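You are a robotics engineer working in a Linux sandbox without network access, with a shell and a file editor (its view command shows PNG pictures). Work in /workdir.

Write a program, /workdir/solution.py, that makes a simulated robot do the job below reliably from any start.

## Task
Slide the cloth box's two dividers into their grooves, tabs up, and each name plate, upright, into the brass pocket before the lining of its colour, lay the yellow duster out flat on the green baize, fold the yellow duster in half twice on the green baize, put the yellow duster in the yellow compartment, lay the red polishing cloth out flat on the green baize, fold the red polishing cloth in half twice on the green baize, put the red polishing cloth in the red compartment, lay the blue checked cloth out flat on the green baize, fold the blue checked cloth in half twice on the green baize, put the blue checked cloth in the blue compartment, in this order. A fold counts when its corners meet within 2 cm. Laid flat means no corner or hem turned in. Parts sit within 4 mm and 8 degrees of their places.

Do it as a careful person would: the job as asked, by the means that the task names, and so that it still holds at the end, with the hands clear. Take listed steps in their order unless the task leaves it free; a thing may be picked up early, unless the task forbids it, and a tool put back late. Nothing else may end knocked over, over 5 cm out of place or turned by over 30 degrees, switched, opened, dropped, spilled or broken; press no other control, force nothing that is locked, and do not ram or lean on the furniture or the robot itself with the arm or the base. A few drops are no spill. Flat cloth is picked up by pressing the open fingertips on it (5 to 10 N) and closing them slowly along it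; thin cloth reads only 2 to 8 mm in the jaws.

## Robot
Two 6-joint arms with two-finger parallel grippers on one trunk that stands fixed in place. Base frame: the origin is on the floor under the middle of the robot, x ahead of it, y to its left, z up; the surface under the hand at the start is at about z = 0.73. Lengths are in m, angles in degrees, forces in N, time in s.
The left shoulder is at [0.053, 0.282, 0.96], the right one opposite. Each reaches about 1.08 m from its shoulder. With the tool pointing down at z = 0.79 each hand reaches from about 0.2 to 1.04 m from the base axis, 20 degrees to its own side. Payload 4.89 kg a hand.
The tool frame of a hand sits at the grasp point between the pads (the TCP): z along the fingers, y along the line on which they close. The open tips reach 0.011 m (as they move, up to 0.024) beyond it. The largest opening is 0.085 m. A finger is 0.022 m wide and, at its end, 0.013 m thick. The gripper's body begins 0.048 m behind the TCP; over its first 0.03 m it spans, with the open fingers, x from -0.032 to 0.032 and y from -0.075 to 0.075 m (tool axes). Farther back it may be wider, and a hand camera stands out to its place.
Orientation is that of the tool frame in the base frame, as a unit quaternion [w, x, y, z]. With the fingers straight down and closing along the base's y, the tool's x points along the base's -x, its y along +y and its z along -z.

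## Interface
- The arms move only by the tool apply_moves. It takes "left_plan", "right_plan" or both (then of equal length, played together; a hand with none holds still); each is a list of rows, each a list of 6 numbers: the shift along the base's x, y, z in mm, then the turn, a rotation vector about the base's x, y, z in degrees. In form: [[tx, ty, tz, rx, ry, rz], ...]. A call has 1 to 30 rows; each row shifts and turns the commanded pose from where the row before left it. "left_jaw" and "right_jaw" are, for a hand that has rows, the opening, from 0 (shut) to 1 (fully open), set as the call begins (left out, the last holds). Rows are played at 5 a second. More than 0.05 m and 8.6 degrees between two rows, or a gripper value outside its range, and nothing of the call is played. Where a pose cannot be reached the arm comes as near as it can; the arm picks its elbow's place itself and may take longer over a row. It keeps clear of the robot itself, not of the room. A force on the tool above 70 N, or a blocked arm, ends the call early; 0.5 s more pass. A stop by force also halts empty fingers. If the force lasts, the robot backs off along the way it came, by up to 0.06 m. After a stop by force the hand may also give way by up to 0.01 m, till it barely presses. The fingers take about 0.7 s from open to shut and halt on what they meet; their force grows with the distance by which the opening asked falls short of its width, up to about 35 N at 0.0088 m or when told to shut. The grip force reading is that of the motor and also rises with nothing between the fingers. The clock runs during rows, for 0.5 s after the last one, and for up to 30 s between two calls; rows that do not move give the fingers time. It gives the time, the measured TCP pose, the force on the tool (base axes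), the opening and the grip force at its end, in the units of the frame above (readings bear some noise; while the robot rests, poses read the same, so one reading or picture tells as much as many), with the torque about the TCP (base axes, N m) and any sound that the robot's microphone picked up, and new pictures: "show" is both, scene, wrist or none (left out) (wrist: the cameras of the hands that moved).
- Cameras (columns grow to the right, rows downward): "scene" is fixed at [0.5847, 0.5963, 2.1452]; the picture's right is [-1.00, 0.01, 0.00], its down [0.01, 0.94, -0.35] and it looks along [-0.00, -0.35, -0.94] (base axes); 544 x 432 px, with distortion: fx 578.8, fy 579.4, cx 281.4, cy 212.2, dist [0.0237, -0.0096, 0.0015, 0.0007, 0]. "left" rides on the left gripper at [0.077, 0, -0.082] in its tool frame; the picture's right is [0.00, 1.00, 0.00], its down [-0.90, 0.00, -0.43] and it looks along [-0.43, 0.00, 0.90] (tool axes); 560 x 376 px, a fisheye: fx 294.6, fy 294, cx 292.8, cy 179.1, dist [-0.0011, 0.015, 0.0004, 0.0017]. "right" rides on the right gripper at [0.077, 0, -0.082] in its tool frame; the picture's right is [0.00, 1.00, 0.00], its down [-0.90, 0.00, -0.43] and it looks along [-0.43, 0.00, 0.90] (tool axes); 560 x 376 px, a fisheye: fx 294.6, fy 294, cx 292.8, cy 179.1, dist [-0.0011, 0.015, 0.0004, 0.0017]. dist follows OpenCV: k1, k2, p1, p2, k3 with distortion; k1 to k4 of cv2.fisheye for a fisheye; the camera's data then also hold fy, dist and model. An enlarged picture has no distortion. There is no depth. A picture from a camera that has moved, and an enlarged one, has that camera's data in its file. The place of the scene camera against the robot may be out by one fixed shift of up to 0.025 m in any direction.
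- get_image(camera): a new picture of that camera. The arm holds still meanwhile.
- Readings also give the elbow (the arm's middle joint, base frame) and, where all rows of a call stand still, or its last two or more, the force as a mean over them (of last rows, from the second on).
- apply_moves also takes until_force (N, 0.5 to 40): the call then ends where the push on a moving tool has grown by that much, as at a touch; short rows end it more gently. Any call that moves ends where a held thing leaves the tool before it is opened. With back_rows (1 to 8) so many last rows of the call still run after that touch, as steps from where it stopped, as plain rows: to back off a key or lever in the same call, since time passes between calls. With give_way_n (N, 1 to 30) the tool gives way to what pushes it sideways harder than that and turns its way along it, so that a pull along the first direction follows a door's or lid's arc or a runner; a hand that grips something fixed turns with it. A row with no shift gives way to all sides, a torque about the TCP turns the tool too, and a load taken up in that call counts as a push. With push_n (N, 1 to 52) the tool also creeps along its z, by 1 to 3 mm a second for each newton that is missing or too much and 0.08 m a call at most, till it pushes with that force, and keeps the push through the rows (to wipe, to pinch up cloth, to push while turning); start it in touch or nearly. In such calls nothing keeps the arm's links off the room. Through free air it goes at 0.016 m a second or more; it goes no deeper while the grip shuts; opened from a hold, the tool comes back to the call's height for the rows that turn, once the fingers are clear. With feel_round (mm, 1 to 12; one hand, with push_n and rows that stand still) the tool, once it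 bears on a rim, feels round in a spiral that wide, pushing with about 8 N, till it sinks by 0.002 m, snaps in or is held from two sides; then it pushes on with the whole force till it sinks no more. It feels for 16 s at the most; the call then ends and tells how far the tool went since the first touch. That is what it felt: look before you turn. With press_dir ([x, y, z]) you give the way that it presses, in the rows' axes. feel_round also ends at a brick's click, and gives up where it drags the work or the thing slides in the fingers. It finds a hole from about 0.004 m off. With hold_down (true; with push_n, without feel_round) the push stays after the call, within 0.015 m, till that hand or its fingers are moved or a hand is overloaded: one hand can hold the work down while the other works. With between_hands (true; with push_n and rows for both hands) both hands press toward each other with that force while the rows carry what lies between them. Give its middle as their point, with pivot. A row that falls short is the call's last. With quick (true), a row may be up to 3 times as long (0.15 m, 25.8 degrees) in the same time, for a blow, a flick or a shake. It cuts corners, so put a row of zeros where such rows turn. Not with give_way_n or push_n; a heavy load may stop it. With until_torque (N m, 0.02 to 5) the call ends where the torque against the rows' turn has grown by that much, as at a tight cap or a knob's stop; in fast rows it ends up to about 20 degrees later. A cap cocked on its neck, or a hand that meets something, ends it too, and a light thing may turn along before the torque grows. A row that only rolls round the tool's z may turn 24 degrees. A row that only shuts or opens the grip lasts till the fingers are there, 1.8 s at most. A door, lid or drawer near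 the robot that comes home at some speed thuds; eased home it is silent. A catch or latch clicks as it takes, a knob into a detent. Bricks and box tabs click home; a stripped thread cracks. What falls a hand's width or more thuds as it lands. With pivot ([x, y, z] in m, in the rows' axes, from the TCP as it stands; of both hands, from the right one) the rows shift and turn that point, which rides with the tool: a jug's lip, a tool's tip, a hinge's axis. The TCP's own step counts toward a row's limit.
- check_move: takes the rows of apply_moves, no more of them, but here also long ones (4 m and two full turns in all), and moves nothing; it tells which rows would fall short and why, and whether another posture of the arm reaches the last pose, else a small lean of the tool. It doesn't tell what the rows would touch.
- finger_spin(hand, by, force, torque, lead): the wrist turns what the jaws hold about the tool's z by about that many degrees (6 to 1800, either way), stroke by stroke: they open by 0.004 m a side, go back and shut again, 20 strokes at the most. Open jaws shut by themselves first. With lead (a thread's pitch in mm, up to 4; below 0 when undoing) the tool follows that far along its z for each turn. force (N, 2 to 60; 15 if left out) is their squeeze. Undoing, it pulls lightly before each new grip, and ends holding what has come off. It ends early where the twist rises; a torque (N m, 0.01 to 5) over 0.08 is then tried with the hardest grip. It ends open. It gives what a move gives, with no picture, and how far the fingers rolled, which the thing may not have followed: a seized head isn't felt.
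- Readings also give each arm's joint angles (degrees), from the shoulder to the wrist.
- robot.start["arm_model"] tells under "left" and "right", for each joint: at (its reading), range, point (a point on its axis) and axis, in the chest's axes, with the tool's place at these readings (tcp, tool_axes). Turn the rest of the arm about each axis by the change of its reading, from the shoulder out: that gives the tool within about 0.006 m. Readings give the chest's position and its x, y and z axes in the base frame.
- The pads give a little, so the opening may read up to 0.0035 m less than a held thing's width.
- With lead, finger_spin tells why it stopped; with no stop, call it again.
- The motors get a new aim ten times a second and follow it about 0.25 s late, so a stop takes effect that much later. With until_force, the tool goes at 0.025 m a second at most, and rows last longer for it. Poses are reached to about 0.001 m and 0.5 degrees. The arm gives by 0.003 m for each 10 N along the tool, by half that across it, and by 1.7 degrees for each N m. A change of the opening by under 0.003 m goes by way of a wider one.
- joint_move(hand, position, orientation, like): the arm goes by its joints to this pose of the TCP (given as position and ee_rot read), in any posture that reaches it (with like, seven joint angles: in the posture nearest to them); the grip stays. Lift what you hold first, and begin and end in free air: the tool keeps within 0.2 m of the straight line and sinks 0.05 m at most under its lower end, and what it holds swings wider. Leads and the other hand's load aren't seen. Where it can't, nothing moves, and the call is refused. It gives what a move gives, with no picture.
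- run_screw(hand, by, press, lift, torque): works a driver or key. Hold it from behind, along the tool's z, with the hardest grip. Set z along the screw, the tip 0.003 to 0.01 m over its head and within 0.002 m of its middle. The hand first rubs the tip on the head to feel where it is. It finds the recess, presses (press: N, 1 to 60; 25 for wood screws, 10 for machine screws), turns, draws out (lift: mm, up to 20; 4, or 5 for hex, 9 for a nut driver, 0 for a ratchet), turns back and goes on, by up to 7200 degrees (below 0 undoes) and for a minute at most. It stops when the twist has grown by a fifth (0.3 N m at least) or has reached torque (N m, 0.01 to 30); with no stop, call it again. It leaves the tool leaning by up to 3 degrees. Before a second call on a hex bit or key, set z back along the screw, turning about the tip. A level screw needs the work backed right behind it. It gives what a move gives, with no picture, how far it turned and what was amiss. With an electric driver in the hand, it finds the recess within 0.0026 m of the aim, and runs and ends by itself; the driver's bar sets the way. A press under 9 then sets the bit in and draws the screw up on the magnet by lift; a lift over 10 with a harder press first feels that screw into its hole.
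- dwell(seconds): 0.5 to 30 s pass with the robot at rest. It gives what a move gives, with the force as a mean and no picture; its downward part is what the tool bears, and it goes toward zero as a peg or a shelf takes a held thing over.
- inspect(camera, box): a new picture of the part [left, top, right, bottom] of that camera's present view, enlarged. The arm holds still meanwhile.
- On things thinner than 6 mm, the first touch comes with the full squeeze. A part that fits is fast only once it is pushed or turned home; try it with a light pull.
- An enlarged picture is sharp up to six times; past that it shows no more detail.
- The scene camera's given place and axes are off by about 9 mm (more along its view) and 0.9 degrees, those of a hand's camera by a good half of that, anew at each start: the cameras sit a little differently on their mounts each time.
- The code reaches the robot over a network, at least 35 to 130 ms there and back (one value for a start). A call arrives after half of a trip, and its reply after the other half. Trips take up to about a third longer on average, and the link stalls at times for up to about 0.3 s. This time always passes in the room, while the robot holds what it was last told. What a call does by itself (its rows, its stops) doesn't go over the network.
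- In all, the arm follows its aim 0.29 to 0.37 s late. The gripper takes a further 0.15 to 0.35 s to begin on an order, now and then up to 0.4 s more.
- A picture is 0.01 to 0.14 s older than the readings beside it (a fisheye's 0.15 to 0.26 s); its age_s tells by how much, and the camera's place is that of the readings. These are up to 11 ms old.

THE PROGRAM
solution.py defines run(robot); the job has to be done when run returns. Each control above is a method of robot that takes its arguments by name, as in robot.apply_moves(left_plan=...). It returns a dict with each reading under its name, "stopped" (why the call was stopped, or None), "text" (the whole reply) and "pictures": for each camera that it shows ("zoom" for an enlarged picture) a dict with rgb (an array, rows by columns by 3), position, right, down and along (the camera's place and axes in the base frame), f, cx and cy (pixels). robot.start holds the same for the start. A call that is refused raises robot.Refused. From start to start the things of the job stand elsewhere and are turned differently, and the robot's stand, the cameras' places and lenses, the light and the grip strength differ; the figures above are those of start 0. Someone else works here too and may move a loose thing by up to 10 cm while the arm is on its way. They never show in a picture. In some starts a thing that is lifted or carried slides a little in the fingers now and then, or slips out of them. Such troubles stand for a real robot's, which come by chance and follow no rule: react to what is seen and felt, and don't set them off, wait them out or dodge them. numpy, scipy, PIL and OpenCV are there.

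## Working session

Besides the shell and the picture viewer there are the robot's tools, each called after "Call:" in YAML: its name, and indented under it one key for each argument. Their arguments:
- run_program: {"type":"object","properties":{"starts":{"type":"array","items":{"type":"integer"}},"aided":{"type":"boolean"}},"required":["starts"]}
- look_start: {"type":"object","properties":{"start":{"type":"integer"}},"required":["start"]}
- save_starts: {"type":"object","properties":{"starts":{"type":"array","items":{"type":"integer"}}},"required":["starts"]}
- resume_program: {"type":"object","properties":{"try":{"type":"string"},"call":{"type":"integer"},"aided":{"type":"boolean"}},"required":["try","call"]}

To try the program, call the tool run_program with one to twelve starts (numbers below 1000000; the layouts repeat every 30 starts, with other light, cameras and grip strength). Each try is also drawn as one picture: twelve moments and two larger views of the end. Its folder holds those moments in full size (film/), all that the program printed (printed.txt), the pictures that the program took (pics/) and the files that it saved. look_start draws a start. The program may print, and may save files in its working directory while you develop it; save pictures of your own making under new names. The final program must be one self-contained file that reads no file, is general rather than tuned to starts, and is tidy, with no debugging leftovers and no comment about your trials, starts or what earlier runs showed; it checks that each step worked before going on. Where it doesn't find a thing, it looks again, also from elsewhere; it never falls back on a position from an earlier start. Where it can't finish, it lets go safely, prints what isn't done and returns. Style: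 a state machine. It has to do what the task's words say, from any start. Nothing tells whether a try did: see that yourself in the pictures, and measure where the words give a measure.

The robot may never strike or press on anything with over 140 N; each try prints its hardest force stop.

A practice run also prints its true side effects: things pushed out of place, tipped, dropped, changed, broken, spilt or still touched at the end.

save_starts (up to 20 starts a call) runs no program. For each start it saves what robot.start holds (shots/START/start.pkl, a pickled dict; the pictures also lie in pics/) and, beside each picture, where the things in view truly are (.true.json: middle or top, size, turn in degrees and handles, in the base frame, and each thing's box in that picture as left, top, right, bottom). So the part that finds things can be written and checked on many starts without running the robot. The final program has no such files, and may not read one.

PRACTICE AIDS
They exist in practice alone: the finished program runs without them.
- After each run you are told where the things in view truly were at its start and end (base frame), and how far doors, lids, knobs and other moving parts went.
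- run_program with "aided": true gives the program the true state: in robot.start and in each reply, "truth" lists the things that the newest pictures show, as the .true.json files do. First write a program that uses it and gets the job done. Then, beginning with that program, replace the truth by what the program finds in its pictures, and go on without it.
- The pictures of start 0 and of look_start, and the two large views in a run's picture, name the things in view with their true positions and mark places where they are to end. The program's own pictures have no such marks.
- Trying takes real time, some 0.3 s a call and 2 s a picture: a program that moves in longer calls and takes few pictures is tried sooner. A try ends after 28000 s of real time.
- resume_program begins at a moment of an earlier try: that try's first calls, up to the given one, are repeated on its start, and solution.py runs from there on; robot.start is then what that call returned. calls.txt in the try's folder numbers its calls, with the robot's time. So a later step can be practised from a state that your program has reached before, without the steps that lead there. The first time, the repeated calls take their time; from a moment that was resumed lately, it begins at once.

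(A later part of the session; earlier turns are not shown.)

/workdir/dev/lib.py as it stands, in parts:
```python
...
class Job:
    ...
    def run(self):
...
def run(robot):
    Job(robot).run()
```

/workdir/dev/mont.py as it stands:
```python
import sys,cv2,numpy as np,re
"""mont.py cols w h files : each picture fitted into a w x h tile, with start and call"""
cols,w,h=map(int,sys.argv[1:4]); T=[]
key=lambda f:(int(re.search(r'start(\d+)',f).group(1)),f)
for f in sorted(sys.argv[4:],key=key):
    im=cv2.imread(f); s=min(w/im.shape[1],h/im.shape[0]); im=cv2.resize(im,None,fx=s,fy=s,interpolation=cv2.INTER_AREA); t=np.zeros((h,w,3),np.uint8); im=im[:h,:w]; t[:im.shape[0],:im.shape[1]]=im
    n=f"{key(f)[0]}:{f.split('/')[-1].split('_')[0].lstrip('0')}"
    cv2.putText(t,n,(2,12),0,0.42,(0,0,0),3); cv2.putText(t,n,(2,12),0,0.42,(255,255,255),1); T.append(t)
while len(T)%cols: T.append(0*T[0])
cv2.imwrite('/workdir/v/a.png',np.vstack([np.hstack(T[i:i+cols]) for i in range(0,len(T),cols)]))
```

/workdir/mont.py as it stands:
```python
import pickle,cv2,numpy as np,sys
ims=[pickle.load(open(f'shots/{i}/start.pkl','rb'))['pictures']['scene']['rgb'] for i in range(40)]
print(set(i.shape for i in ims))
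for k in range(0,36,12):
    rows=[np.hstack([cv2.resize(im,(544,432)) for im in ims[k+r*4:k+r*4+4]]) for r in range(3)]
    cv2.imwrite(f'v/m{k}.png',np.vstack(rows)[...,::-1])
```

```bash
cd /workdir; cat src/g_cloth.py
```

```text
# ---------------------------------------------------------------- a cloth

SIDE_LENGTH = 0.272
HEM_INSET = 0.008
END_INSET = 0.016
HEM_BEYOND_TIPS = 0.038
# A corner that falls short of a sharp one by more than this is turned in.
BLUNTEST = 0.0068
# The fingertips' way as they turn a strip's end over: the share of the way, their height and their lean.
TURNING = ((0.07, 0.03, 0), (0.26, 0.07, -12), (0.5, 0.088, -28), (0.79, 0.066, -40), (0.96, 0.026, -40), (1, 0.012, -40))
# The fingertips' way as they lift a folded cloth (into it, up) and as they lay it down (from the compartment's middle, up).
LIFTING = ((0.02, 0.05), (0.07, 0.13), (0.08, 0.22))
LAYING = ((-0.058, 0.22), (-0.058, 0.135), (-0.08, 0.106), (-0.045, 0.08), (-0.003, 0.038), (0.009, 0.017), (0.026, 0.015))
LEAVING = ((0.045, 0.04), (0.03, 0.1), (-0.04, 0.14))

Hold = namedtuple("Hold", "kind a b inward")


def squareness(corner):
    """How much a bend of the outline looks like one of the cloth's own corners, from 0 to 1."""
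    shortest = min(length for _, length in corner.legs)
    return float(np.exp(-((corner.angle - 92) / 20) ** 2 - (corner.blunt / 0.015) ** 2) * min(1, shortest / 0.05))


def on_hem(kind, a, b, inward):
    """The hold of a hem by its two ends."""
    way = unit(b - a)
    inward = across(way) * np.sign(across(way) @ inward)
    return Hold(kind, a + END_INSET * way + HEM_INSET * inward, b - END_INSET * way + HEM_INSET * inward, inward)


def holds(outline, rng):
    """Ways to take hold of a cloth that is not yet flat, each with how promising it is."""
    for p, q in combinations(outline.corners, 2):
        way, length = unit(q.tip - p.tip), np.linalg.norm(q.tip - p.tip)
        (u, _), (p_in, _) = sorted(p.legs, key=lambda leg: -leg[0] @ way)
        (v, _), (q_in, _) = sorted(q.legs, key=lambda leg: leg[0] @ way)
        straight = min(u @ way, -v @ way) > np.cos(np.radians(18)) and p_in @ q_in > 0
        score = min(squareness(p), squareness(q)) * np.exp(-((length - SIDE_LENGTH + 0.004) / 0.018) ** 2)
        if straight and score > 0.15:
            hold = on_hem("hem", p.tip, q.tip, p_in + q_in)
            yield 3 + score + 0.3 * hold.inward[0] + rng.uniform(0, 0.15), hold
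    for p, q in sides(outline.quadrilateral()) if outline.area > 0.045 else ():
        ends = [outline.corner_near(point, 0.02) for point in (p, q)]
        score = sum(squareness(end) for end in ends if end) / 2 + rng.uniform(0, 0.3)
        if 0.21 < np.linalg.norm(q - p) < 0.3:
            yield 1.3 + score, on_hem("side", p, q, outline.middle - p)
    for corner in outline.corners:
        for (u, run), (v, other) in (corner.legs, corner.legs[::-1]):
            if run > 0.12 and squareness(corner) > 0.1:
                score = squareness(corner) * rng.uniform(0.3, 0.6) + 6 * min(run, 0.22) + 4 * min(other, 0.15) - 0.6
                yield score, on_hem("leg", corner.tip, corner.tip + u * min(run, rng.uniform(0.2, 0.25)), v)
    for angle in rng.uniform(0, 180, 6):
        reach = outline.points @ toward(angle)
        a, b = (p + 0.018 * unit(outline.middle - p) for p in outline.points[[np.argmin(reach), np.argmax(reach)]])
        yield 0.65 + np.linalg.norm(a - b), Hold("span", a, b, None)


def holds_at_flaw(outline, rng):
    """Ways to take a nearly flat cloth by a hem that has a knot or a pucker, so that this gets pulled taut."""
    tips = outline.squared()[0]
    flaw = outline.points[np.argmax(outline.straying(tips))]
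    for p, q in sides(tips):
        hold = on_hem("flaw", outline.within(p), outline.within(q), outline.middle - p)
        outward = unit(p - q) * rng.uniform(0, 0.01)
        if abs((flaw - p) @ hold.inward) < 0.04:
            yield 5 + rng.uniform(0, 1), hold._replace(a=hold.a + outward, b=hold.b - outward)


class Cloth:
    """One cloth, and the moves that lay it out."""

    def __init__(self, name, colour, body, table, box):
        self.name, self.colour, self.body, self.table, self.box = name, colour, body, table, box
        self.pair = Pair(body, table)
        self.rng = np.random.default_rng(0)
        self.middle = self.loose_corner = None
        self.tried = []
        self.nearly_flat = 0
        self.missed = False

    def outline(self, views, plan):
        allowed = ~self.box.lining(self.colour, plan)
        return Outline(patch_of(self.colour, views, plan, [self.table.visible(view, plan) & allowed for view in views]), plan)

    def spot(self, views):
        """Search the table for it in these views."""
        low, high = self.table.bounds
        try:
            outline = self.outline(views, Plan(low - 0.03, high + 0.03, self.table.level + 0.01, 0.003))
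            self.middle = outline.middle if outline.area > 0.0015 else None
        except Astray:
            self.middle = None

    def find(self):
        """Its outline from near; if it is not where it was last seen, search the table and look again."""
        for ahead in (0.0, 0.15, -0.06, None):
            if self.middle is not None:
                views = self.table.close_views(at(self.middle, self.table.level), 0.35, 0.14)
                with suppress(Astray):
                    outline = self.outline(views, Plan(self.middle - 0.22, self.middle + 0.22, self.table.level + 0.008, 0.001))
                    if outline.area > (0.004 if ahead == 0 else 0.0012):
                        return outline
            if ahead is not None:
                self.spot(self.table.overview(ahead))
        raise Trouble(f"the {self.name} was not found")

    def look(self, height=0.002):
        """Its outline on the baize, and the views of both hands that show it."""
        middle = self.table.middle
        self.pair.to_lookout()
        views = [self.body.look(hand) for hand in HANDS]
        if not self.box.fit(views):
            self.box.locate()
            self.pair.to_lookout()
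        outline = self.outline(views, Plan(middle - (0.22, 0.27), middle + (0.22, 0.27), self.table.level + height, 0.001))
        self.middle = outline.middle
        if outline.area < 0.004 or outline.cut_off(views):
            raise Astray(f"the {self.name} is not on the baize")
        return outline, views

    def is_open(self, outline):
        """Whether it lies on the baize at its full size, but perhaps for a small corner."""
        tips, missing = outline.squared()
        return (outline.area > 0.0704 - 1.5 * missing.max() ** 2 and missing.max() < 0.032
                and min(np.linalg.norm(a - b) for a, b in sides(tips)) > SIDE_LENGTH - 0.011
                and outline.straying(tips).max() < max(0.011, missing.max())
                and np.all(np.abs(tips - self.table.middle) < np.array(BAIZE_HALF) + 0.013))

    def is_flat(self, outline):
        """Whether no corner or hem is turned in; counts the looks in a row at which it was nearly so."""
        tips, missing = outline.squared()  #DBG
        dbg("open?", round(outline.area, 4), np.array([np.linalg.norm(a - b) for a, b in sides(tips)]), missing, round(outline.straying(tips).max(), 4), (np.abs(tips - self.table.middle) - BAIZE_HALF).max(0))  #DBG
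        flat = self.is_open(outline) and outline.squared()[1].max() < BLUNTEST
        self.nearly_flat = self.nearly_flat + 1 if outline.area > 0.0655 and not flat else 0
        return flat

    def smooth(self, outline):
        """Unroll a corner that is turned in, if that is the thing to do and there is room; tells whether it was.

        The corner is drawn inward and stroked out again. A large one is first rubbed inward, which loosens the roll;
        at the second go the stroking finger comes down on the roll itself.
        """
        tip, missing = max(zip(*outline.squared()), key=lambda corner: corner[1])
        stubborn = self.nearly_flat > 2 and 0.012 < missing < 0.04
        if not (stubborn or self.is_open(outline)) or self.tried[-2:] == ["corner"] * 2:
            return False
        way, again = unit(np.sign(tip - self.middle)), self.tried[-1:] == ["corner"]
        if again and missing > 0.01:
            far, openings = missing + 0.038, (0.022, missing + 0.04)
        else:
            far = min(2 * missing + 0.055, 0.085)
            openings = 0.032, 0.008, far - 0.005
        single = handiest(self.body, self.table, tip - way * far, way, openings[-1])
        if not single:
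            return False
        dbg_outline("ear", outline, [tip], "ear")  #DBG
        dbg("ear", outline.squared()[1], again)  #DBG
        self.tried.append("corner")
        roll = tip - way * (missing + 0.008)
        if again != (missing > 0.01) and single.tips(roll, 0.002):
            single.touch(roll)
            self.body.drag({single.hand: -way * min(missing + 0.01, 0.03)})
        single.stroke(tip - way * far, *openings)
        return True

    def ends(self, outline):
        """Places to pinch a heap at, as (point, way into it); those farthest from its middle tend to come first.

        A folded cloth is best taken by the corner of its top layer alone, since it then falls open.
        """
        picks = {int(np.argmax(outline.points @ toward(angle))) for angle in range(0, 360, 20)}
        ends = sorted(outline.points[list(picks)],
                      key=lambda p: -np.linalg.norm(p - outline.middle) * self.rng.uniform(0.85, 1.15))
        ends = [(p, 0.022) for p in ends]
        if self.loose_corner is not None and outline.gap(self.loose_corner) < 0.04:
            ends = [(self.loose_corner, inset) for inset in (0.042, 0.055)] + ends
        self.loose_corner = None
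        places = [(p + inset * unit(outline.middle - p), unit(outline.middle - p)) for p, inset in ends]
        places += [(outline.middle, toward(angle)) for angle in (0, 90)]
        return [(point, way) for point, way in places
                if all(self.table.supports([point - way * PINCH / 2, point + way * PINCH / 2], 0.003))]

    def catch(self, outline):
        """Pinch a heap by an end with one hand; gives the hand."""
        body, table = self.body, self.table
        for point, inward in self.ends(outline):
            options = []
            for hand, quarter in product(HANDS, (90, -90)):
                single = Single(body, table, hand, inward, quarter)
                poses = [single.tips(point, height, 2, PINCH) for height in (0.1, 0.025, 0.01)]
                options.append((single.awkwardness(poses) - 60 * SIDE[hand] * (point[1] - table.middle[1] / 2), hand, poses))
            cost, hand, poses = min(options, key=lambda option: option[0])
            if cost == np.inf:
                continue
            dbg_outline("heap", outline, [point])  #DBG
            table.bring(hand, poses[0], PINCH, onward=[Pose(table.at(0, -0.18 * SIDE[hand]))])
            body.travel({hand: poses[1:2]}, step=0.03)
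            body.shift({hand: -0.032 * UP}, step=0.005, until_force=4)
            body.press([hand])
            body.sweep({hand: -inward}, PINCH, 0)
            body.shift({hand: 0.06 * UP})
            if not body.loaded(hand):
                raise Trouble("the heap was not caught")
            return hand
        raise Trouble("there is no room to take hold of the heap")

    def trail(self, hand):
        """Let the cloth hang from one hand, and trail it across the baize."""
        body, table, side = self.body, self.table, SIDE[hand]
        here = body.pose(hand)
        table.make_way(hand, Pose(table.at(0, -0.18 * side)))
        marks = [table.at(-0.02, 0.19 * side, 0.39), table.at(-0.02, 0.17 * side, 0.3),
                 table.at(-0.02, -0.08 * side, 0.07), table.at(-0.02, -0.15 * side, 0.04)]
        path = [body.stance(hand, at(here.p, table.level + 0.39), body.arms[hand].yaw(here))]
        body.travel({hand: path + [body.stance(hand, mark) for mark in marks]})
        body.stay([hand], 1, jaw=0.02)
        body.shift({hand: [0, -0.03 * side, 0]})
        body.shift({hand: 0.08 * UP})

    def put_down(self):
        """Free the hands; if one has the cloth up in the air, it lays it on the baize first."""
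        body, level = self.body, self.table.level
        holding = [hand for hand in HANDS if body.loaded(hand) and body.pose(hand).p[2] > level + 0.12][:1]
        others = [hand for hand in HANDS if hand not in holding]
        body.stay(others, 1, jaw=0.03)
        for hand in others:
            body.follow({hand: [self.table.raised(hand, body.pose(hand))]})
        self.table.untangle()
        for hand in holding:
            self.trail(hand)

    def hanging(self, stand):
        slack = max(stand.span - 0.02, 0.09)
        return [stand.moved(height=0.06), stand.moved(height=0.2, span=slack),
                Stand(self.table.middle[0] - 0.11, self.table.middle[1], 0.29, 90, slack)]

    def spread(self, outline):
        """Make one attempt to lay the cloth flat, by the most promising hold that the hands can take."""
        def promise(entry):
            score, hold = entry
            return score - (0.8 if outline.area < 0.06 else 0.1) * self.tried[-3:].count(hold.kind) ** 2 / 2

        promising = [entry for entry in holds(outline, self.rng) if promise(entry) > -1 and outline.area > 0.016]
        if self.nearly_flat > 3 and "flaw" not in self.tried[-2:]:
            promising += holds_at_flaw(outline, self.rng)
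        for _, hold in sorted(promising, key=promise, reverse=True):
            for stand in sorted((Stand.on(hold.a, hold.b), Stand.on(hold.b, hold.a)), key=lambda s: abs(s.angle - 90)):
                if self.missed and hold.inward is not None:
                    stand = stand._replace(tilt=3 * np.sign(hold.inward @ stand.front))
                if self.pair.prepare(stand, self.hanging(stand)):
                    dbg_outline(self.colour, outline, [hold.a, hold.b], hold.kind)  #DBG
                    dbg("hold", hold.kind, np.array(stand), self.missed)  #DBG
                    self.tried.append(hold.kind)
                    return self.lay(hold, stand)
        self.tried.append("heap")
        return self.trail(self.catch(outline))

    def landing(self, span, whole_hem):
        """The farthest stand at which a held edge can be let go, with room left to iron it or to take it again."""
        pair, (x, y) = self.pair, self.table.middle
        for far in np.arange(0.106 if whole_hem else 0.09, 0, -0.003):
            end = Stand(x + far, y, 0.01, 90, span)
            if whole_hem:
                roomy = far < 0.078 or pair.ironing(end, toward(0), 0.023)[1]
            else:
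                roomy = far < 0.05 or pair.plan([end.moved((0.025, 0), height=0)], [PINCH])
            if roomy and pair.plan([end], [LOOSE + SPARE / 2]):
                break
        return end

    def lay(self, hold, stand):
        """Pinch at a stand, let the cloth hang taut between the hands, and trail it down on the baize."""
        pair = self.pair
        scooping, self.missed = self.missed, True
        pair.pinch(stand, hold.inward if scooping else None)
        *lift, hang = self.hanging(stand)
        pair.move(lift, step=0.05)
        self.missed = False
        pair.leans = None
        pair.move([hang], step=0.05, rest=2)
        span = max(pair.stretch(), stand.span) - 0.006
        dbg("taut", stand.span, span)  #DBG
        whole_hem = hold.kind != "span" and 0.21 < span < 0.265
        end = self.landing(span, whole_hem)
        back = self.table.near - 0.02 if whole_hem else self.table.middle[0] - 0.155
        pair.move([end._replace(x=back, height=0.28), end._replace(x=back, height=0.235),
                   end.moved((-0.065, 0), height=0.04), end], step=0.04)
        pair.let_go(end, toward(0))
        if whole_hem:
            pair.iron(end, toward(0))
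```

```bash
cd /workdir; grep -h -B6 -A3 "TROUBLE" runs/035_start66/log.txt | head -40 | cut -c1-200; for s in 17 61 27 2; do echo == $s; grep -E "STATE|GAP|grip|FLAT" runs/035_start$s/log.txt | grep -B4 -E "GAP[12] 0\.(0[4-9]|1)" | cut -c1-170; done; head -c 600 runs/035_start0/calls.txt
```

```text
[c19 t30 r68]   mv  L2 [0.5334 0.1683 0.756 ] F[-0.7, 1.0, 9.4] T[0.19, 0.03, 0.05] w31.4 {'push_n': 7} 
[c20 t31 r72]   mv  L2 [0.5333 0.1734 0.757 ] F[-0.3, 0.8, 7.9] T[0.14, 0.02, -0.01] w21.9 {'push_n': 7} 
[c21 t33 r76]   mv  L2 [0.5335 0.1785 0.7575] F[0.4, 0.1, 8.0] T[0.09, 0.0, -0.03] w10.6 {'push_n': 7} 
[c22 t35 r81]   mv  L2 [0.5327 0.1841 0.7575] F[-1.1, -1.7, 8.3] T[0.0, 0.05, 0.03] w1.4 {'push_n': 7} 
[c23 t36 r84]   mv  L2 [0.5322 0.1842 0.8153] F[-0.6, -0.3, 0.8] T[-0.02, 0.02, 0.01] w1.4  
[c24 t39 r95]   mv  L22 [0.4961 0.1139 1.0541] F[-0.6, 0.4, -0.1] T[0.0, -0.05, 0.02] w0.3 errl[ -1.3 323.6 283.8]  ['stopped in row 13 (left hand): the held thing left the tool; the commanded pose is
[c24 t39 r95] TROUBLE FETCH the left hand did not get where it was sent
[c24 t39 r95] STATE RECOVER yellow duster
[c25 t41 r96]   mv  L1 [0.497  0.1142 1.0545] F[0.13, 0.18, 0.09] T[-0.01, -0.02, 0.0] w29.8 R1 [ 0.4491 -0.5042  0.9802] F[-0.08, 0.02, -0.19] T[-0.01, -0.03, -0.02] w30.1  
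[c26 t42 r97]   mv  L1 [0.497  0.1142 1.0545] F[-0.17, -0.15, 0.02] T[-0.01, 0.03, 0.0] w29.8 errl[0. 0. 0.]  
--
[c183 t282 r672]   mv  L2 [ 0.5784 -0.1222  0.7557] F[-0.6, -2.8, 6.5] T[-0.13, 0.0, -0.03] w24.3 {'push_n': 7} 
[c184 t284 r677]   mv  L2 [ 0.5784 -0.1155  0.7547] F[-0.1, 0.7, 6.2] T[-0.16, 0.02, -0.03] w36.4 {'push_n': 7} 
[c185 t285 r680]   mv  L2 [ 0.5787 -0.1096  0.7534] F[-0.1, -1.2, 3.2] T[-0.12, 0.01, -0.01] w48.9 {'push_n': 7} 
[c186 t286 r683]   mv  L2 [ 0.5789 -0.1025  0.7509] F[-0.3, -0.1, 3.2] T[-0.1, 0.0, -0.02] w60.0 {'push_n': 7} 
[c187 t287 r686]   mv  L2 [ 0.5781 -0.0974  0.7481] F[0.1, -0.9, 0.2] T[-0.04, 0.0, -0.03] w72.0 {'push_n': 7} 
[c188 t288 r688]   mv  L1 [ 0.5784 -0.0971  0.773 ] F[0.8, 0.6, 0.2] T[0.0, 0.01, -0.02] w71.9  
[c188 t288 r688] TROUBLE STOW the cloth's edge was not caught
[c188 t288 r688] STATE RECOVER yellow duster
[c189 t290 r691]   mv  L1 [ 0.5785 -0.0971  0.7731] F[0.15, 0.13, 0.17] T[0.0, 0.02, 0.0] w30.8 R1 [ 0.4526 -0.5025  0.9801] F[-0.12, -0.08, 0.07] T[0.02, -0.01, 0.0] w29.9  
[c190 t291 r693]   mv  L2 [ 0.5782 -0.0979  0.855 ] F[-0.7, -0.1, 0.4] T[-0.01, 0.01, 0.03] w30.8 errl[-0.3 -0.8 -0.3]  
== 17
[c119 t209 r456] STATE SPREAD yellow duster
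[c122 t211 r464] FLAT ['leg', 'hem', 'hem', 'hem', 'hem']
[c122 t211 r464] STATE FOLD_ONCE yellow duster
[c140 t242 r526] STATE CHECK_STRIP yellow duster
[c145 t244 r539] GAP1 0.0438 [ 0.0013 -0.0033 -0.0406  0.0163] [0.0023 0.0142] 0.1328 0.2753
--
[c264 t450 r1089] STATE SPREAD yellow duster
[c267 t453 r1098] FLAT ['leg', 'hem', 'hem', 'hem', 'hem', 'leg', 'hem', 'hem', 'span', 'span', 'hem', 'corner']
[c267 t453 r1098] STATE FOLD_ONCE yellow duster
[c283 t481 r1151] STATE CHECK_STRIP yellow duster
[c288 t484 r1163] GAP1 0.1189 [-0.0062 -0.0125 -0.0368  0.1124] [0.0057 0.    ] 0.1303 0.2745
== 61
[c129 t209 r495] GAP1 0.0085 [-0.0063  0.001  -0.0026 -0.0035] [0.0013 0.0022] 0.1404 0.2781
[c129 t209 r495] STATE FOLD_TWICE yellow duster
[c136 t221 r513] grip scoop 0.0023
[c147 t238 r562] STATE CHECK_PACKET yellow duster
[c152 t241 r575] GAP2 0.0788 [-0.058   0.0464 -0.0643  0.0455 -0.003  -0.003 ] 0.02317496476673907 [0.141 0.166] 0.004144639999999936
== 27
[c415 t711 r1773] STATE SPREAD yellow duster
[c418 t714 r1779] FLAT ['heap', 'leg', 'hem', 'corner', 'hem', 'hem']
[c418 t714 r1779] STATE FOLD_ONCE yellow duster
[c436 t746 r1840] STATE CHECK_STRIP yellow duster
[c441 t748 r1851] GAP1 0.0796 [-0.0234 -0.0761 -0.0037  0.0013] [0.     0.0027] 0.1416 0.2758
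== 2
[c337 t513 r1164] GAP1 0.0067 [-0.0022  0.0056 -0.0016 -0.0016] [0. 0.] 0.1401 0.2768
[c337 t513 r1164] STATE FOLD_TWICE yellow duster
[c344 t526 r1185] grip scoop 0.0044
[c354 t543 r1223] STATE CHECK_PACKET yellow duster
[c359 t546 r1235] GAP2 0.0671 [-0.0645 -0.0054 -0.067  -0.004  -0.001  -0.001 ] 0.0 [0.137 0.143] 0.013826239999999993
1 0.1 s check_move
2 1.9 s apply_moves
3 1.9 s get_image
4 2.1 s get_image
5 2.2 s check_move
6 4.0 s apply_moves
7 4.0 s get_image
8 4.2 s get_image
9 10.8 s check_move
10 13.1 s apply_moves
11 13.1 s get_image
12 15.0 s apply_moves
13 15.0 s get_image
14 17.0 s check_move
15 19.8 s apply_moves
16 19.9 s get_image
17 21.5 s apply_moves
18 21.6 s get_image
19 24.0 s apply_moves
20 25.4 s apply_moves
21 27.5 s apply_moves
22 28.7 s apply_moves
23 29.8 s apply_moves
24 31.6 s apply_moves
25 33.5 s apply_moves
26 34.7 s apply_moves
27 35.8 s apply_moves
28 41.4 s apply_moves
29 42.7 s apply_moves
```

```bash
cd /workdir; python3 - <<'E'
import glob,re,cv2,numpy as np,subprocess
fs=[]
for f in sorted(glob.glob('runs/035_*/dbg/*strip*')+glob.glob('runs/035_*/dbg/*packet*')):
    fs.append(f)
print(len(fs),fs[:3])
sel=[]
for s,cs in ((17,(122,145,267,288)),(61,(129,152)),(27,(418,441)),(2,(337,359))):
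    for c in cs:
        g=[f for f in glob.glob(f'runs/035_start{s}/dbg/*.jpg') if re.match(r'0*%d_'%c,f.split('/')[-1])]
        sel+=g[:1]
subprocess.run(['python3','dev/mont.py','5','310','310']+sel)
E
grep -E "grip scoop|TRY|CARRIED" runs/035_start66/log.txt runs/035_start2/log.txt | cut -c1-110 | head -40; sed -n '/^\[c122 /,/^\[c145 /p' runs/035_start17/log.txt | cut -c1-210
```

```text
98 ['runs/035_start0/dbg/0146_009_strip.jpg', 'runs/035_start0/dbg/0168_010_packet.jpg', 'runs/035_start0/dbg/0177_011_packet.jpg']
runs/035_start66/log.txt:[c117 t191 r427] grip scoop 0.0052
runs/035_start66/log.txt:[c141 t221 r508] TRY D 1
runs/035_start66/log.txt:[c151 t240 r544] grip scoop 0.0107
runs/035_start66/log.txt:[c166 t260 r603] grip scoop 0.0113
runs/035_start66/log.txt:[c181 t279 r660] grip scoop 0.0104
runs/035_start66/log.txt:[c278 t429 r993] grip scoop 0.0036
runs/035_start66/log.txt:[c302 t462 r1076] TRY O 1
runs/035_start66/log.txt:[c310 t476 r1100] grip scoop 0.0043
runs/035_start66/log.txt:[c319 t497 r1162] CARRIED O 1 0.0043 0.0062 [0.1444 0.1477] 0.0174
runs/035_start66/log.txt:[c319 t497 r1162] TRY B 2
runs/035_start66/log.txt:[c327 t508 r1190] grip scoop 0.0102
runs/035_start66/log.txt:[c340 t526 r1244] grip scoop 0.0094
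runs/035_start66/log.txt:[c349 t544 r1305] CARRIED B 2 0.0094 0.0455 [0.1394 0.1603] 0.0193
runs/035_start66/log.txt:[c460 t724 r1684] grip scoop 0.0043
runs/035_start66/log.txt:[c484 t754 r1762] TRY C 1
runs/035_start66/log.txt:[c493 t770 r1791] grip scoop 0.0074
runs/035_start66/log.txt:[c502 t790 r1857] CARRIED C 1 0.0074 0.0039 [0.1424 0.1451] 0.019
runs/035_start66/log.txt:[c502 t790 r1857] TRY D 2
runs/035_start66/log.txt:[c511 t804 r1891] grip scoop 0.0084
runs/035_start66/log.txt:[c520 t821 r1948] CARRIED D 2 0.0084 0.0028 [0.1426 0.1431] 0.0185
runs/035_start66/log.txt:[c520 t821 r1948] TRY O 3
runs/035_start66/log.txt:[c527 t832 r1975] grip scoop 0.0059
runs/035_start66/log.txt:[c536 t850 r2030] CARRIED O 3 0.0059 0.0049 [0.1433 0.145 ] 0.0189
runs/035_start66/log.txt:[c536 t850 r2030] TRY B 4
runs/035_start66/log.txt:[c544 t862 r2055] grip scoop 0.0063
runs/035_start66/log.txt:[c553 t881 r2118] CARRIED B 4 0.0063 0.0051 [0.141 0.142] 0.0183
runs/035_start66/log.txt:[c553 t881 r2118] TRY C 5
runs/035_start66/log.txt:[c561 t893 r2148] grip scoop 0.01
runs/035_start66/log.txt:[c574 t911 r2188] grip scoop 0.0096
runs/035_start66/log.txt:[c587 t928 r2227] grip scoop 0.0042
runs/035_start66/log.txt:[c596 t947 r2279] CARRIED C 5 0.0042 0.0069 [0.143 0.145] 0.0192
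runs/035_start66/log.txt:[c596 t947 r2279] TRY D 6
runs/035_start66/log.txt:[c605 t959 r2303] grip scoop 0.008
runs/035_start66/log.txt:[c614 t976 r2347] CARRIED D 6 0.008 0.011 [0.141 0.15 ] 0.0193
runs/035_start2/log.txt:[c130 t206 r437] grip scoop 0.0021
runs/035_start2/log.txt:[c163 t249 r546] TRY D 1
runs/035_start2/log.txt:[c173 t268 r582] grip scoop 0.0109
runs/035_start2/log.txt:[c189 t291 r644] grip scoop 0.0117
runs/035_start2/log.txt:[c204 t313 r705] grip scoop 0.0108
runs/035_start2/log.txt:[c344 t526 r1185] grip scoop 0.0044
[c122 t211 r462]   look right
[c122 t211 r463] fit cloth box True [-0.3933  0.2708  0.1021] [193. 106.] 0.73 0.81 ('off', [-0.3, -0.6, 0.0], -0.3, 0)
[c122 t211 r464] open? 0.0719 [0.2674 0.2621 0.2741 0.2683] [0.0012 0.0041 0.0058 0.001 ] 0.0083 [-0.0014 -0.0324]
[c122 t211 r464] FLAT ['leg', 'hem', 'hem', 'hem', 'hem']
[c122 t211 r464] STATE FOLD_ONCE yellow duster
[c122 t211 r466] check every row is in reach
[c122 t211 r466] fold one [0.9994 0.0347] [ 0.5017 -0.1177  0.     93.417   0.2363  0.    ] [ 0.7263 -0.1117  0.01   91.9866  0.2363  0.    ] (0, 0)
[c123 t216 r467]   mv  L4 [0.4909 0.0015 0.8453] F[-0.5, -0.1, -0.1] T[0.0, 0.0, -0.01] w44.5 R4 [ 0.5057 -0.2381  0.84  ] F[0.2, -0.1, -0.4] T[-0.07, 0.0, -0.03] w44.3 errl[-3.7  1.2  3.4] errr[-3.  -2.5 -1.9]
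[c124 t218 r469]   mv  L4 [ 0.498  -0.0021  0.7536] F[-0.6, 0.6, 4.9] T[0.03, -0.1, 0.01] w44.5 R4 [ 0.5088 -0.2358  0.7562] F[0.3, 0.8, 0.2] T[-0.04, 0.0, -0.01] w44.3 errl[ 3.4 -2.4  1.2] errr[ 0.1 -0.2  3.8]
[c125 t219 r471]   mv  L2 [ 0.498  -0.0021  0.7534] F[-0.73, 0.42, 5.62] T[0.03, -0.13, 0.0] w44.5 R2 [ 0.5087 -0.2361  0.7538] F[-0.4, -0.13, 1.62] T[-0.06, -0.05, 0.0] w44.3 {'push_n': 7} 
[c126 t220 r473]   mv  L2 [ 0.4982 -0.0021  0.7533] F[-0.46, 0.35, 6.28] T[0.03, -0.15, 0.04] w44.5 R2 [ 0.5091 -0.2361  0.7535] F[-0.45, -0.31, 6.0] T[-0.04, -0.19, 0.02] w44.8 {'push_n': 7} 
[c127 t222 r476]   mv  L2 [ 0.5045 -0.0016  0.7545] F[-0.3, 1.5, 9.6] T[0.1, -0.21, 0.02] w32.8 R2 [ 0.5153 -0.2355  0.7547] F[-0.3, -1.0, 8.8] T[-0.06, -0.22, -0.05] w32.5 {'push_n': 7} 
[c128 t223 r480]   mv  L2 [ 0.5097 -0.0014  0.7555] F[0.0, 1.3, 9.6] T[0.06, -0.17, 0.06] w20.0 R2 [ 0.5207 -0.2352  0.7556] F[2.1, 0.1, 8.8] T[-0.07, -0.2, 0.03] w20.5 {'push_n': 7} 
[c129 t224 r483]   mv  L2 [ 0.5144 -0.0018  0.7561] F[-1.3, -2.3, 7.3] T[-0.01, 0.0, 0.0] w10.1 R2 [ 0.5248 -0.2346  0.7558] F[-2.5, -0.5, 9.0] T[-0.04, -0.02, -0.02] w11.0 {'push_n': 7} 
[c130 t226 r488]   mv  L2 [ 0.5203 -0.0016  0.7558] F[-1.6, -1.6, 6.1] T[0.02, -0.01, -0.03] w3.0 R2 [ 0.5296 -0.2342  0.756 ] F[-4.8, 1.0, 9.1] T[-0.04, 0.13, 0.0] w2.2 {'push_n': 7} 
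[c131 t230 r498]   mv  L14 [0.7212 0.0075 0.7594] F[-0.6, -1.7, -1.0] T[-0.05, -0.01, -0.02] w3.0 R14 [ 0.7308 -0.2302  0.7612] F[0.3, 1.3, 0.5] T[0.07, 0.03, -0.03] w2.2 errl[-1.   1.1 -4.9] errr[ 0.4 -0.4 -3.
[c132 t231 r502]   mv  L1 [0.7213 0.0085 0.7594] F[0.03, -0.44, -0.33] T[0.03, -0.01, -0.02] w18.1 R1 [ 0.7308 -0.2302  0.7611] F[0.1, 0.47, 0.16] T[-0.03, -0.05, 0.04] w17.9  
[c133 t233 r505]   mv  L4 [0.7535 0.0077 0.7907] F[-0.3, 0.2, 0.4] T[0.01, -0.01, -0.03] w18.1 R4 [ 0.7601 -0.2285  0.7895] F[0.3, -0.3, 1.1] T[0.0, 0.0, 0.04] w17.9 errl[1.3 0.3 1.3] errr[-0.3  0.3  0.1]  
[c134 t234 r506]   mv  L3 [0.7069 0.004  0.7888] F[-0.5, -0.3, -0.5] T[0.03, 0.0, 0.0] w0.1 R3 [ 0.7191 -0.2303  0.789 ] F[-0.1, -0.6, 0.0] T[0.0, 0.04, -0.01] w0.2 errl[-1.3 -1.9 -0.5] errr[ 2.7 -0.  -0.3]  
[c135 t236 r508]   mv  L3 [0.7077 0.0059 0.757 ] F[-1.1, 0.6, 1.7] T[0.04, 0.02, 0.0] w0.1 R3 [ 0.7154 -0.2294  0.7577] F[0.4, -0.1, 7.4] T[-0.06, -0.04, -0.01] w0.2 errl[-0.5  0.   2.2] errr[-1.   0.9  2.9]  
[c136 t237 r511]   mv  L2 [0.7075 0.0059 0.7567] F[-1.12, 0.3, 5.69] T[0.04, 0.01, 0.0] w0.1 R2 [ 0.7154 -0.2294  0.7577] F[0.22, -0.49, 6.66] T[-0.05, -0.03, -0.01] w0.2 {'push_n': 7} 
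[c137 t238 r516]   mv  L2 [0.7132 0.0056 0.7569] F[0.6, -0.1, 8.2] T[0.07, 0.01, 0.02] w10.8 R2 [ 0.7214 -0.2285  0.7578] F[-0.3, -0.9, 6.6] T[-0.04, -0.03, -0.02] w10.5 {'push_n': 7} 
[c138 t240 r518]   mv  L2 [0.7193 0.0059 0.7568] F[-1.2, -0.4, 5.6] T[-0.01, 0.04, 0.02] w22.6 R2 [ 0.7267 -0.2285  0.7574] F[-0.2, -0.9, 5.9] T[-0.04, 0.08, 0.0] w22.6 {'push_n': 7} 
[c139 t241 r524]   mv  L2 [0.7249 0.0061 0.756 ] F[-1.3, 0.6, 6.1] T[0.06, 0.13, -0.02] w33.9 R2 [ 0.7324 -0.2283  0.7564] F[1.0, 0.0, 4.1] T[-0.02, 0.07, 0.05] w34.2 {'push_n': 7} 
[c140 t242 r526]   mv  L1 [0.7247 0.0066 0.7933] F[-1.0, -0.2, 0.1] T[-0.01, 0.0, 0.01] w33.7 R1 [ 0.7316 -0.2285  0.7935] F[1.1, -0.6, -0.1] T[0.02, 0.03, 0.01] w33.6  
[c140 t242 r526] STATE CHECK_STRIP yellow duster
[c140 t242 r527] check every row is in reach
[c141 t244 r528]   mv  L6 [ 0.6202 -0.0166  1.0235] F[-0.89, 0.41, 0.69] T[0.01, -0.03, 0.0] w84.6 R6 [ 0.6154 -0.2014  1.021 ] F[-1.44, 0.01, 0.7] T[0.01, -0.02, 0.02] w85.4 errl[ 2.5 -2.1 -0.8] errr[-2.3  3.1
[c142 t244 r530]   look left
[c143 t244 r533]   look right
[c143 t244 r533] fit cloth box True [ 0.1576 -0.1141 -0.2369] [208. 102.] 0.75 0.8 ('off', [-0.4, -0.7, 0.0], -0.5, 0)
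[c144 t244 r537]   look left
[c145 t244 r538]   look right
```

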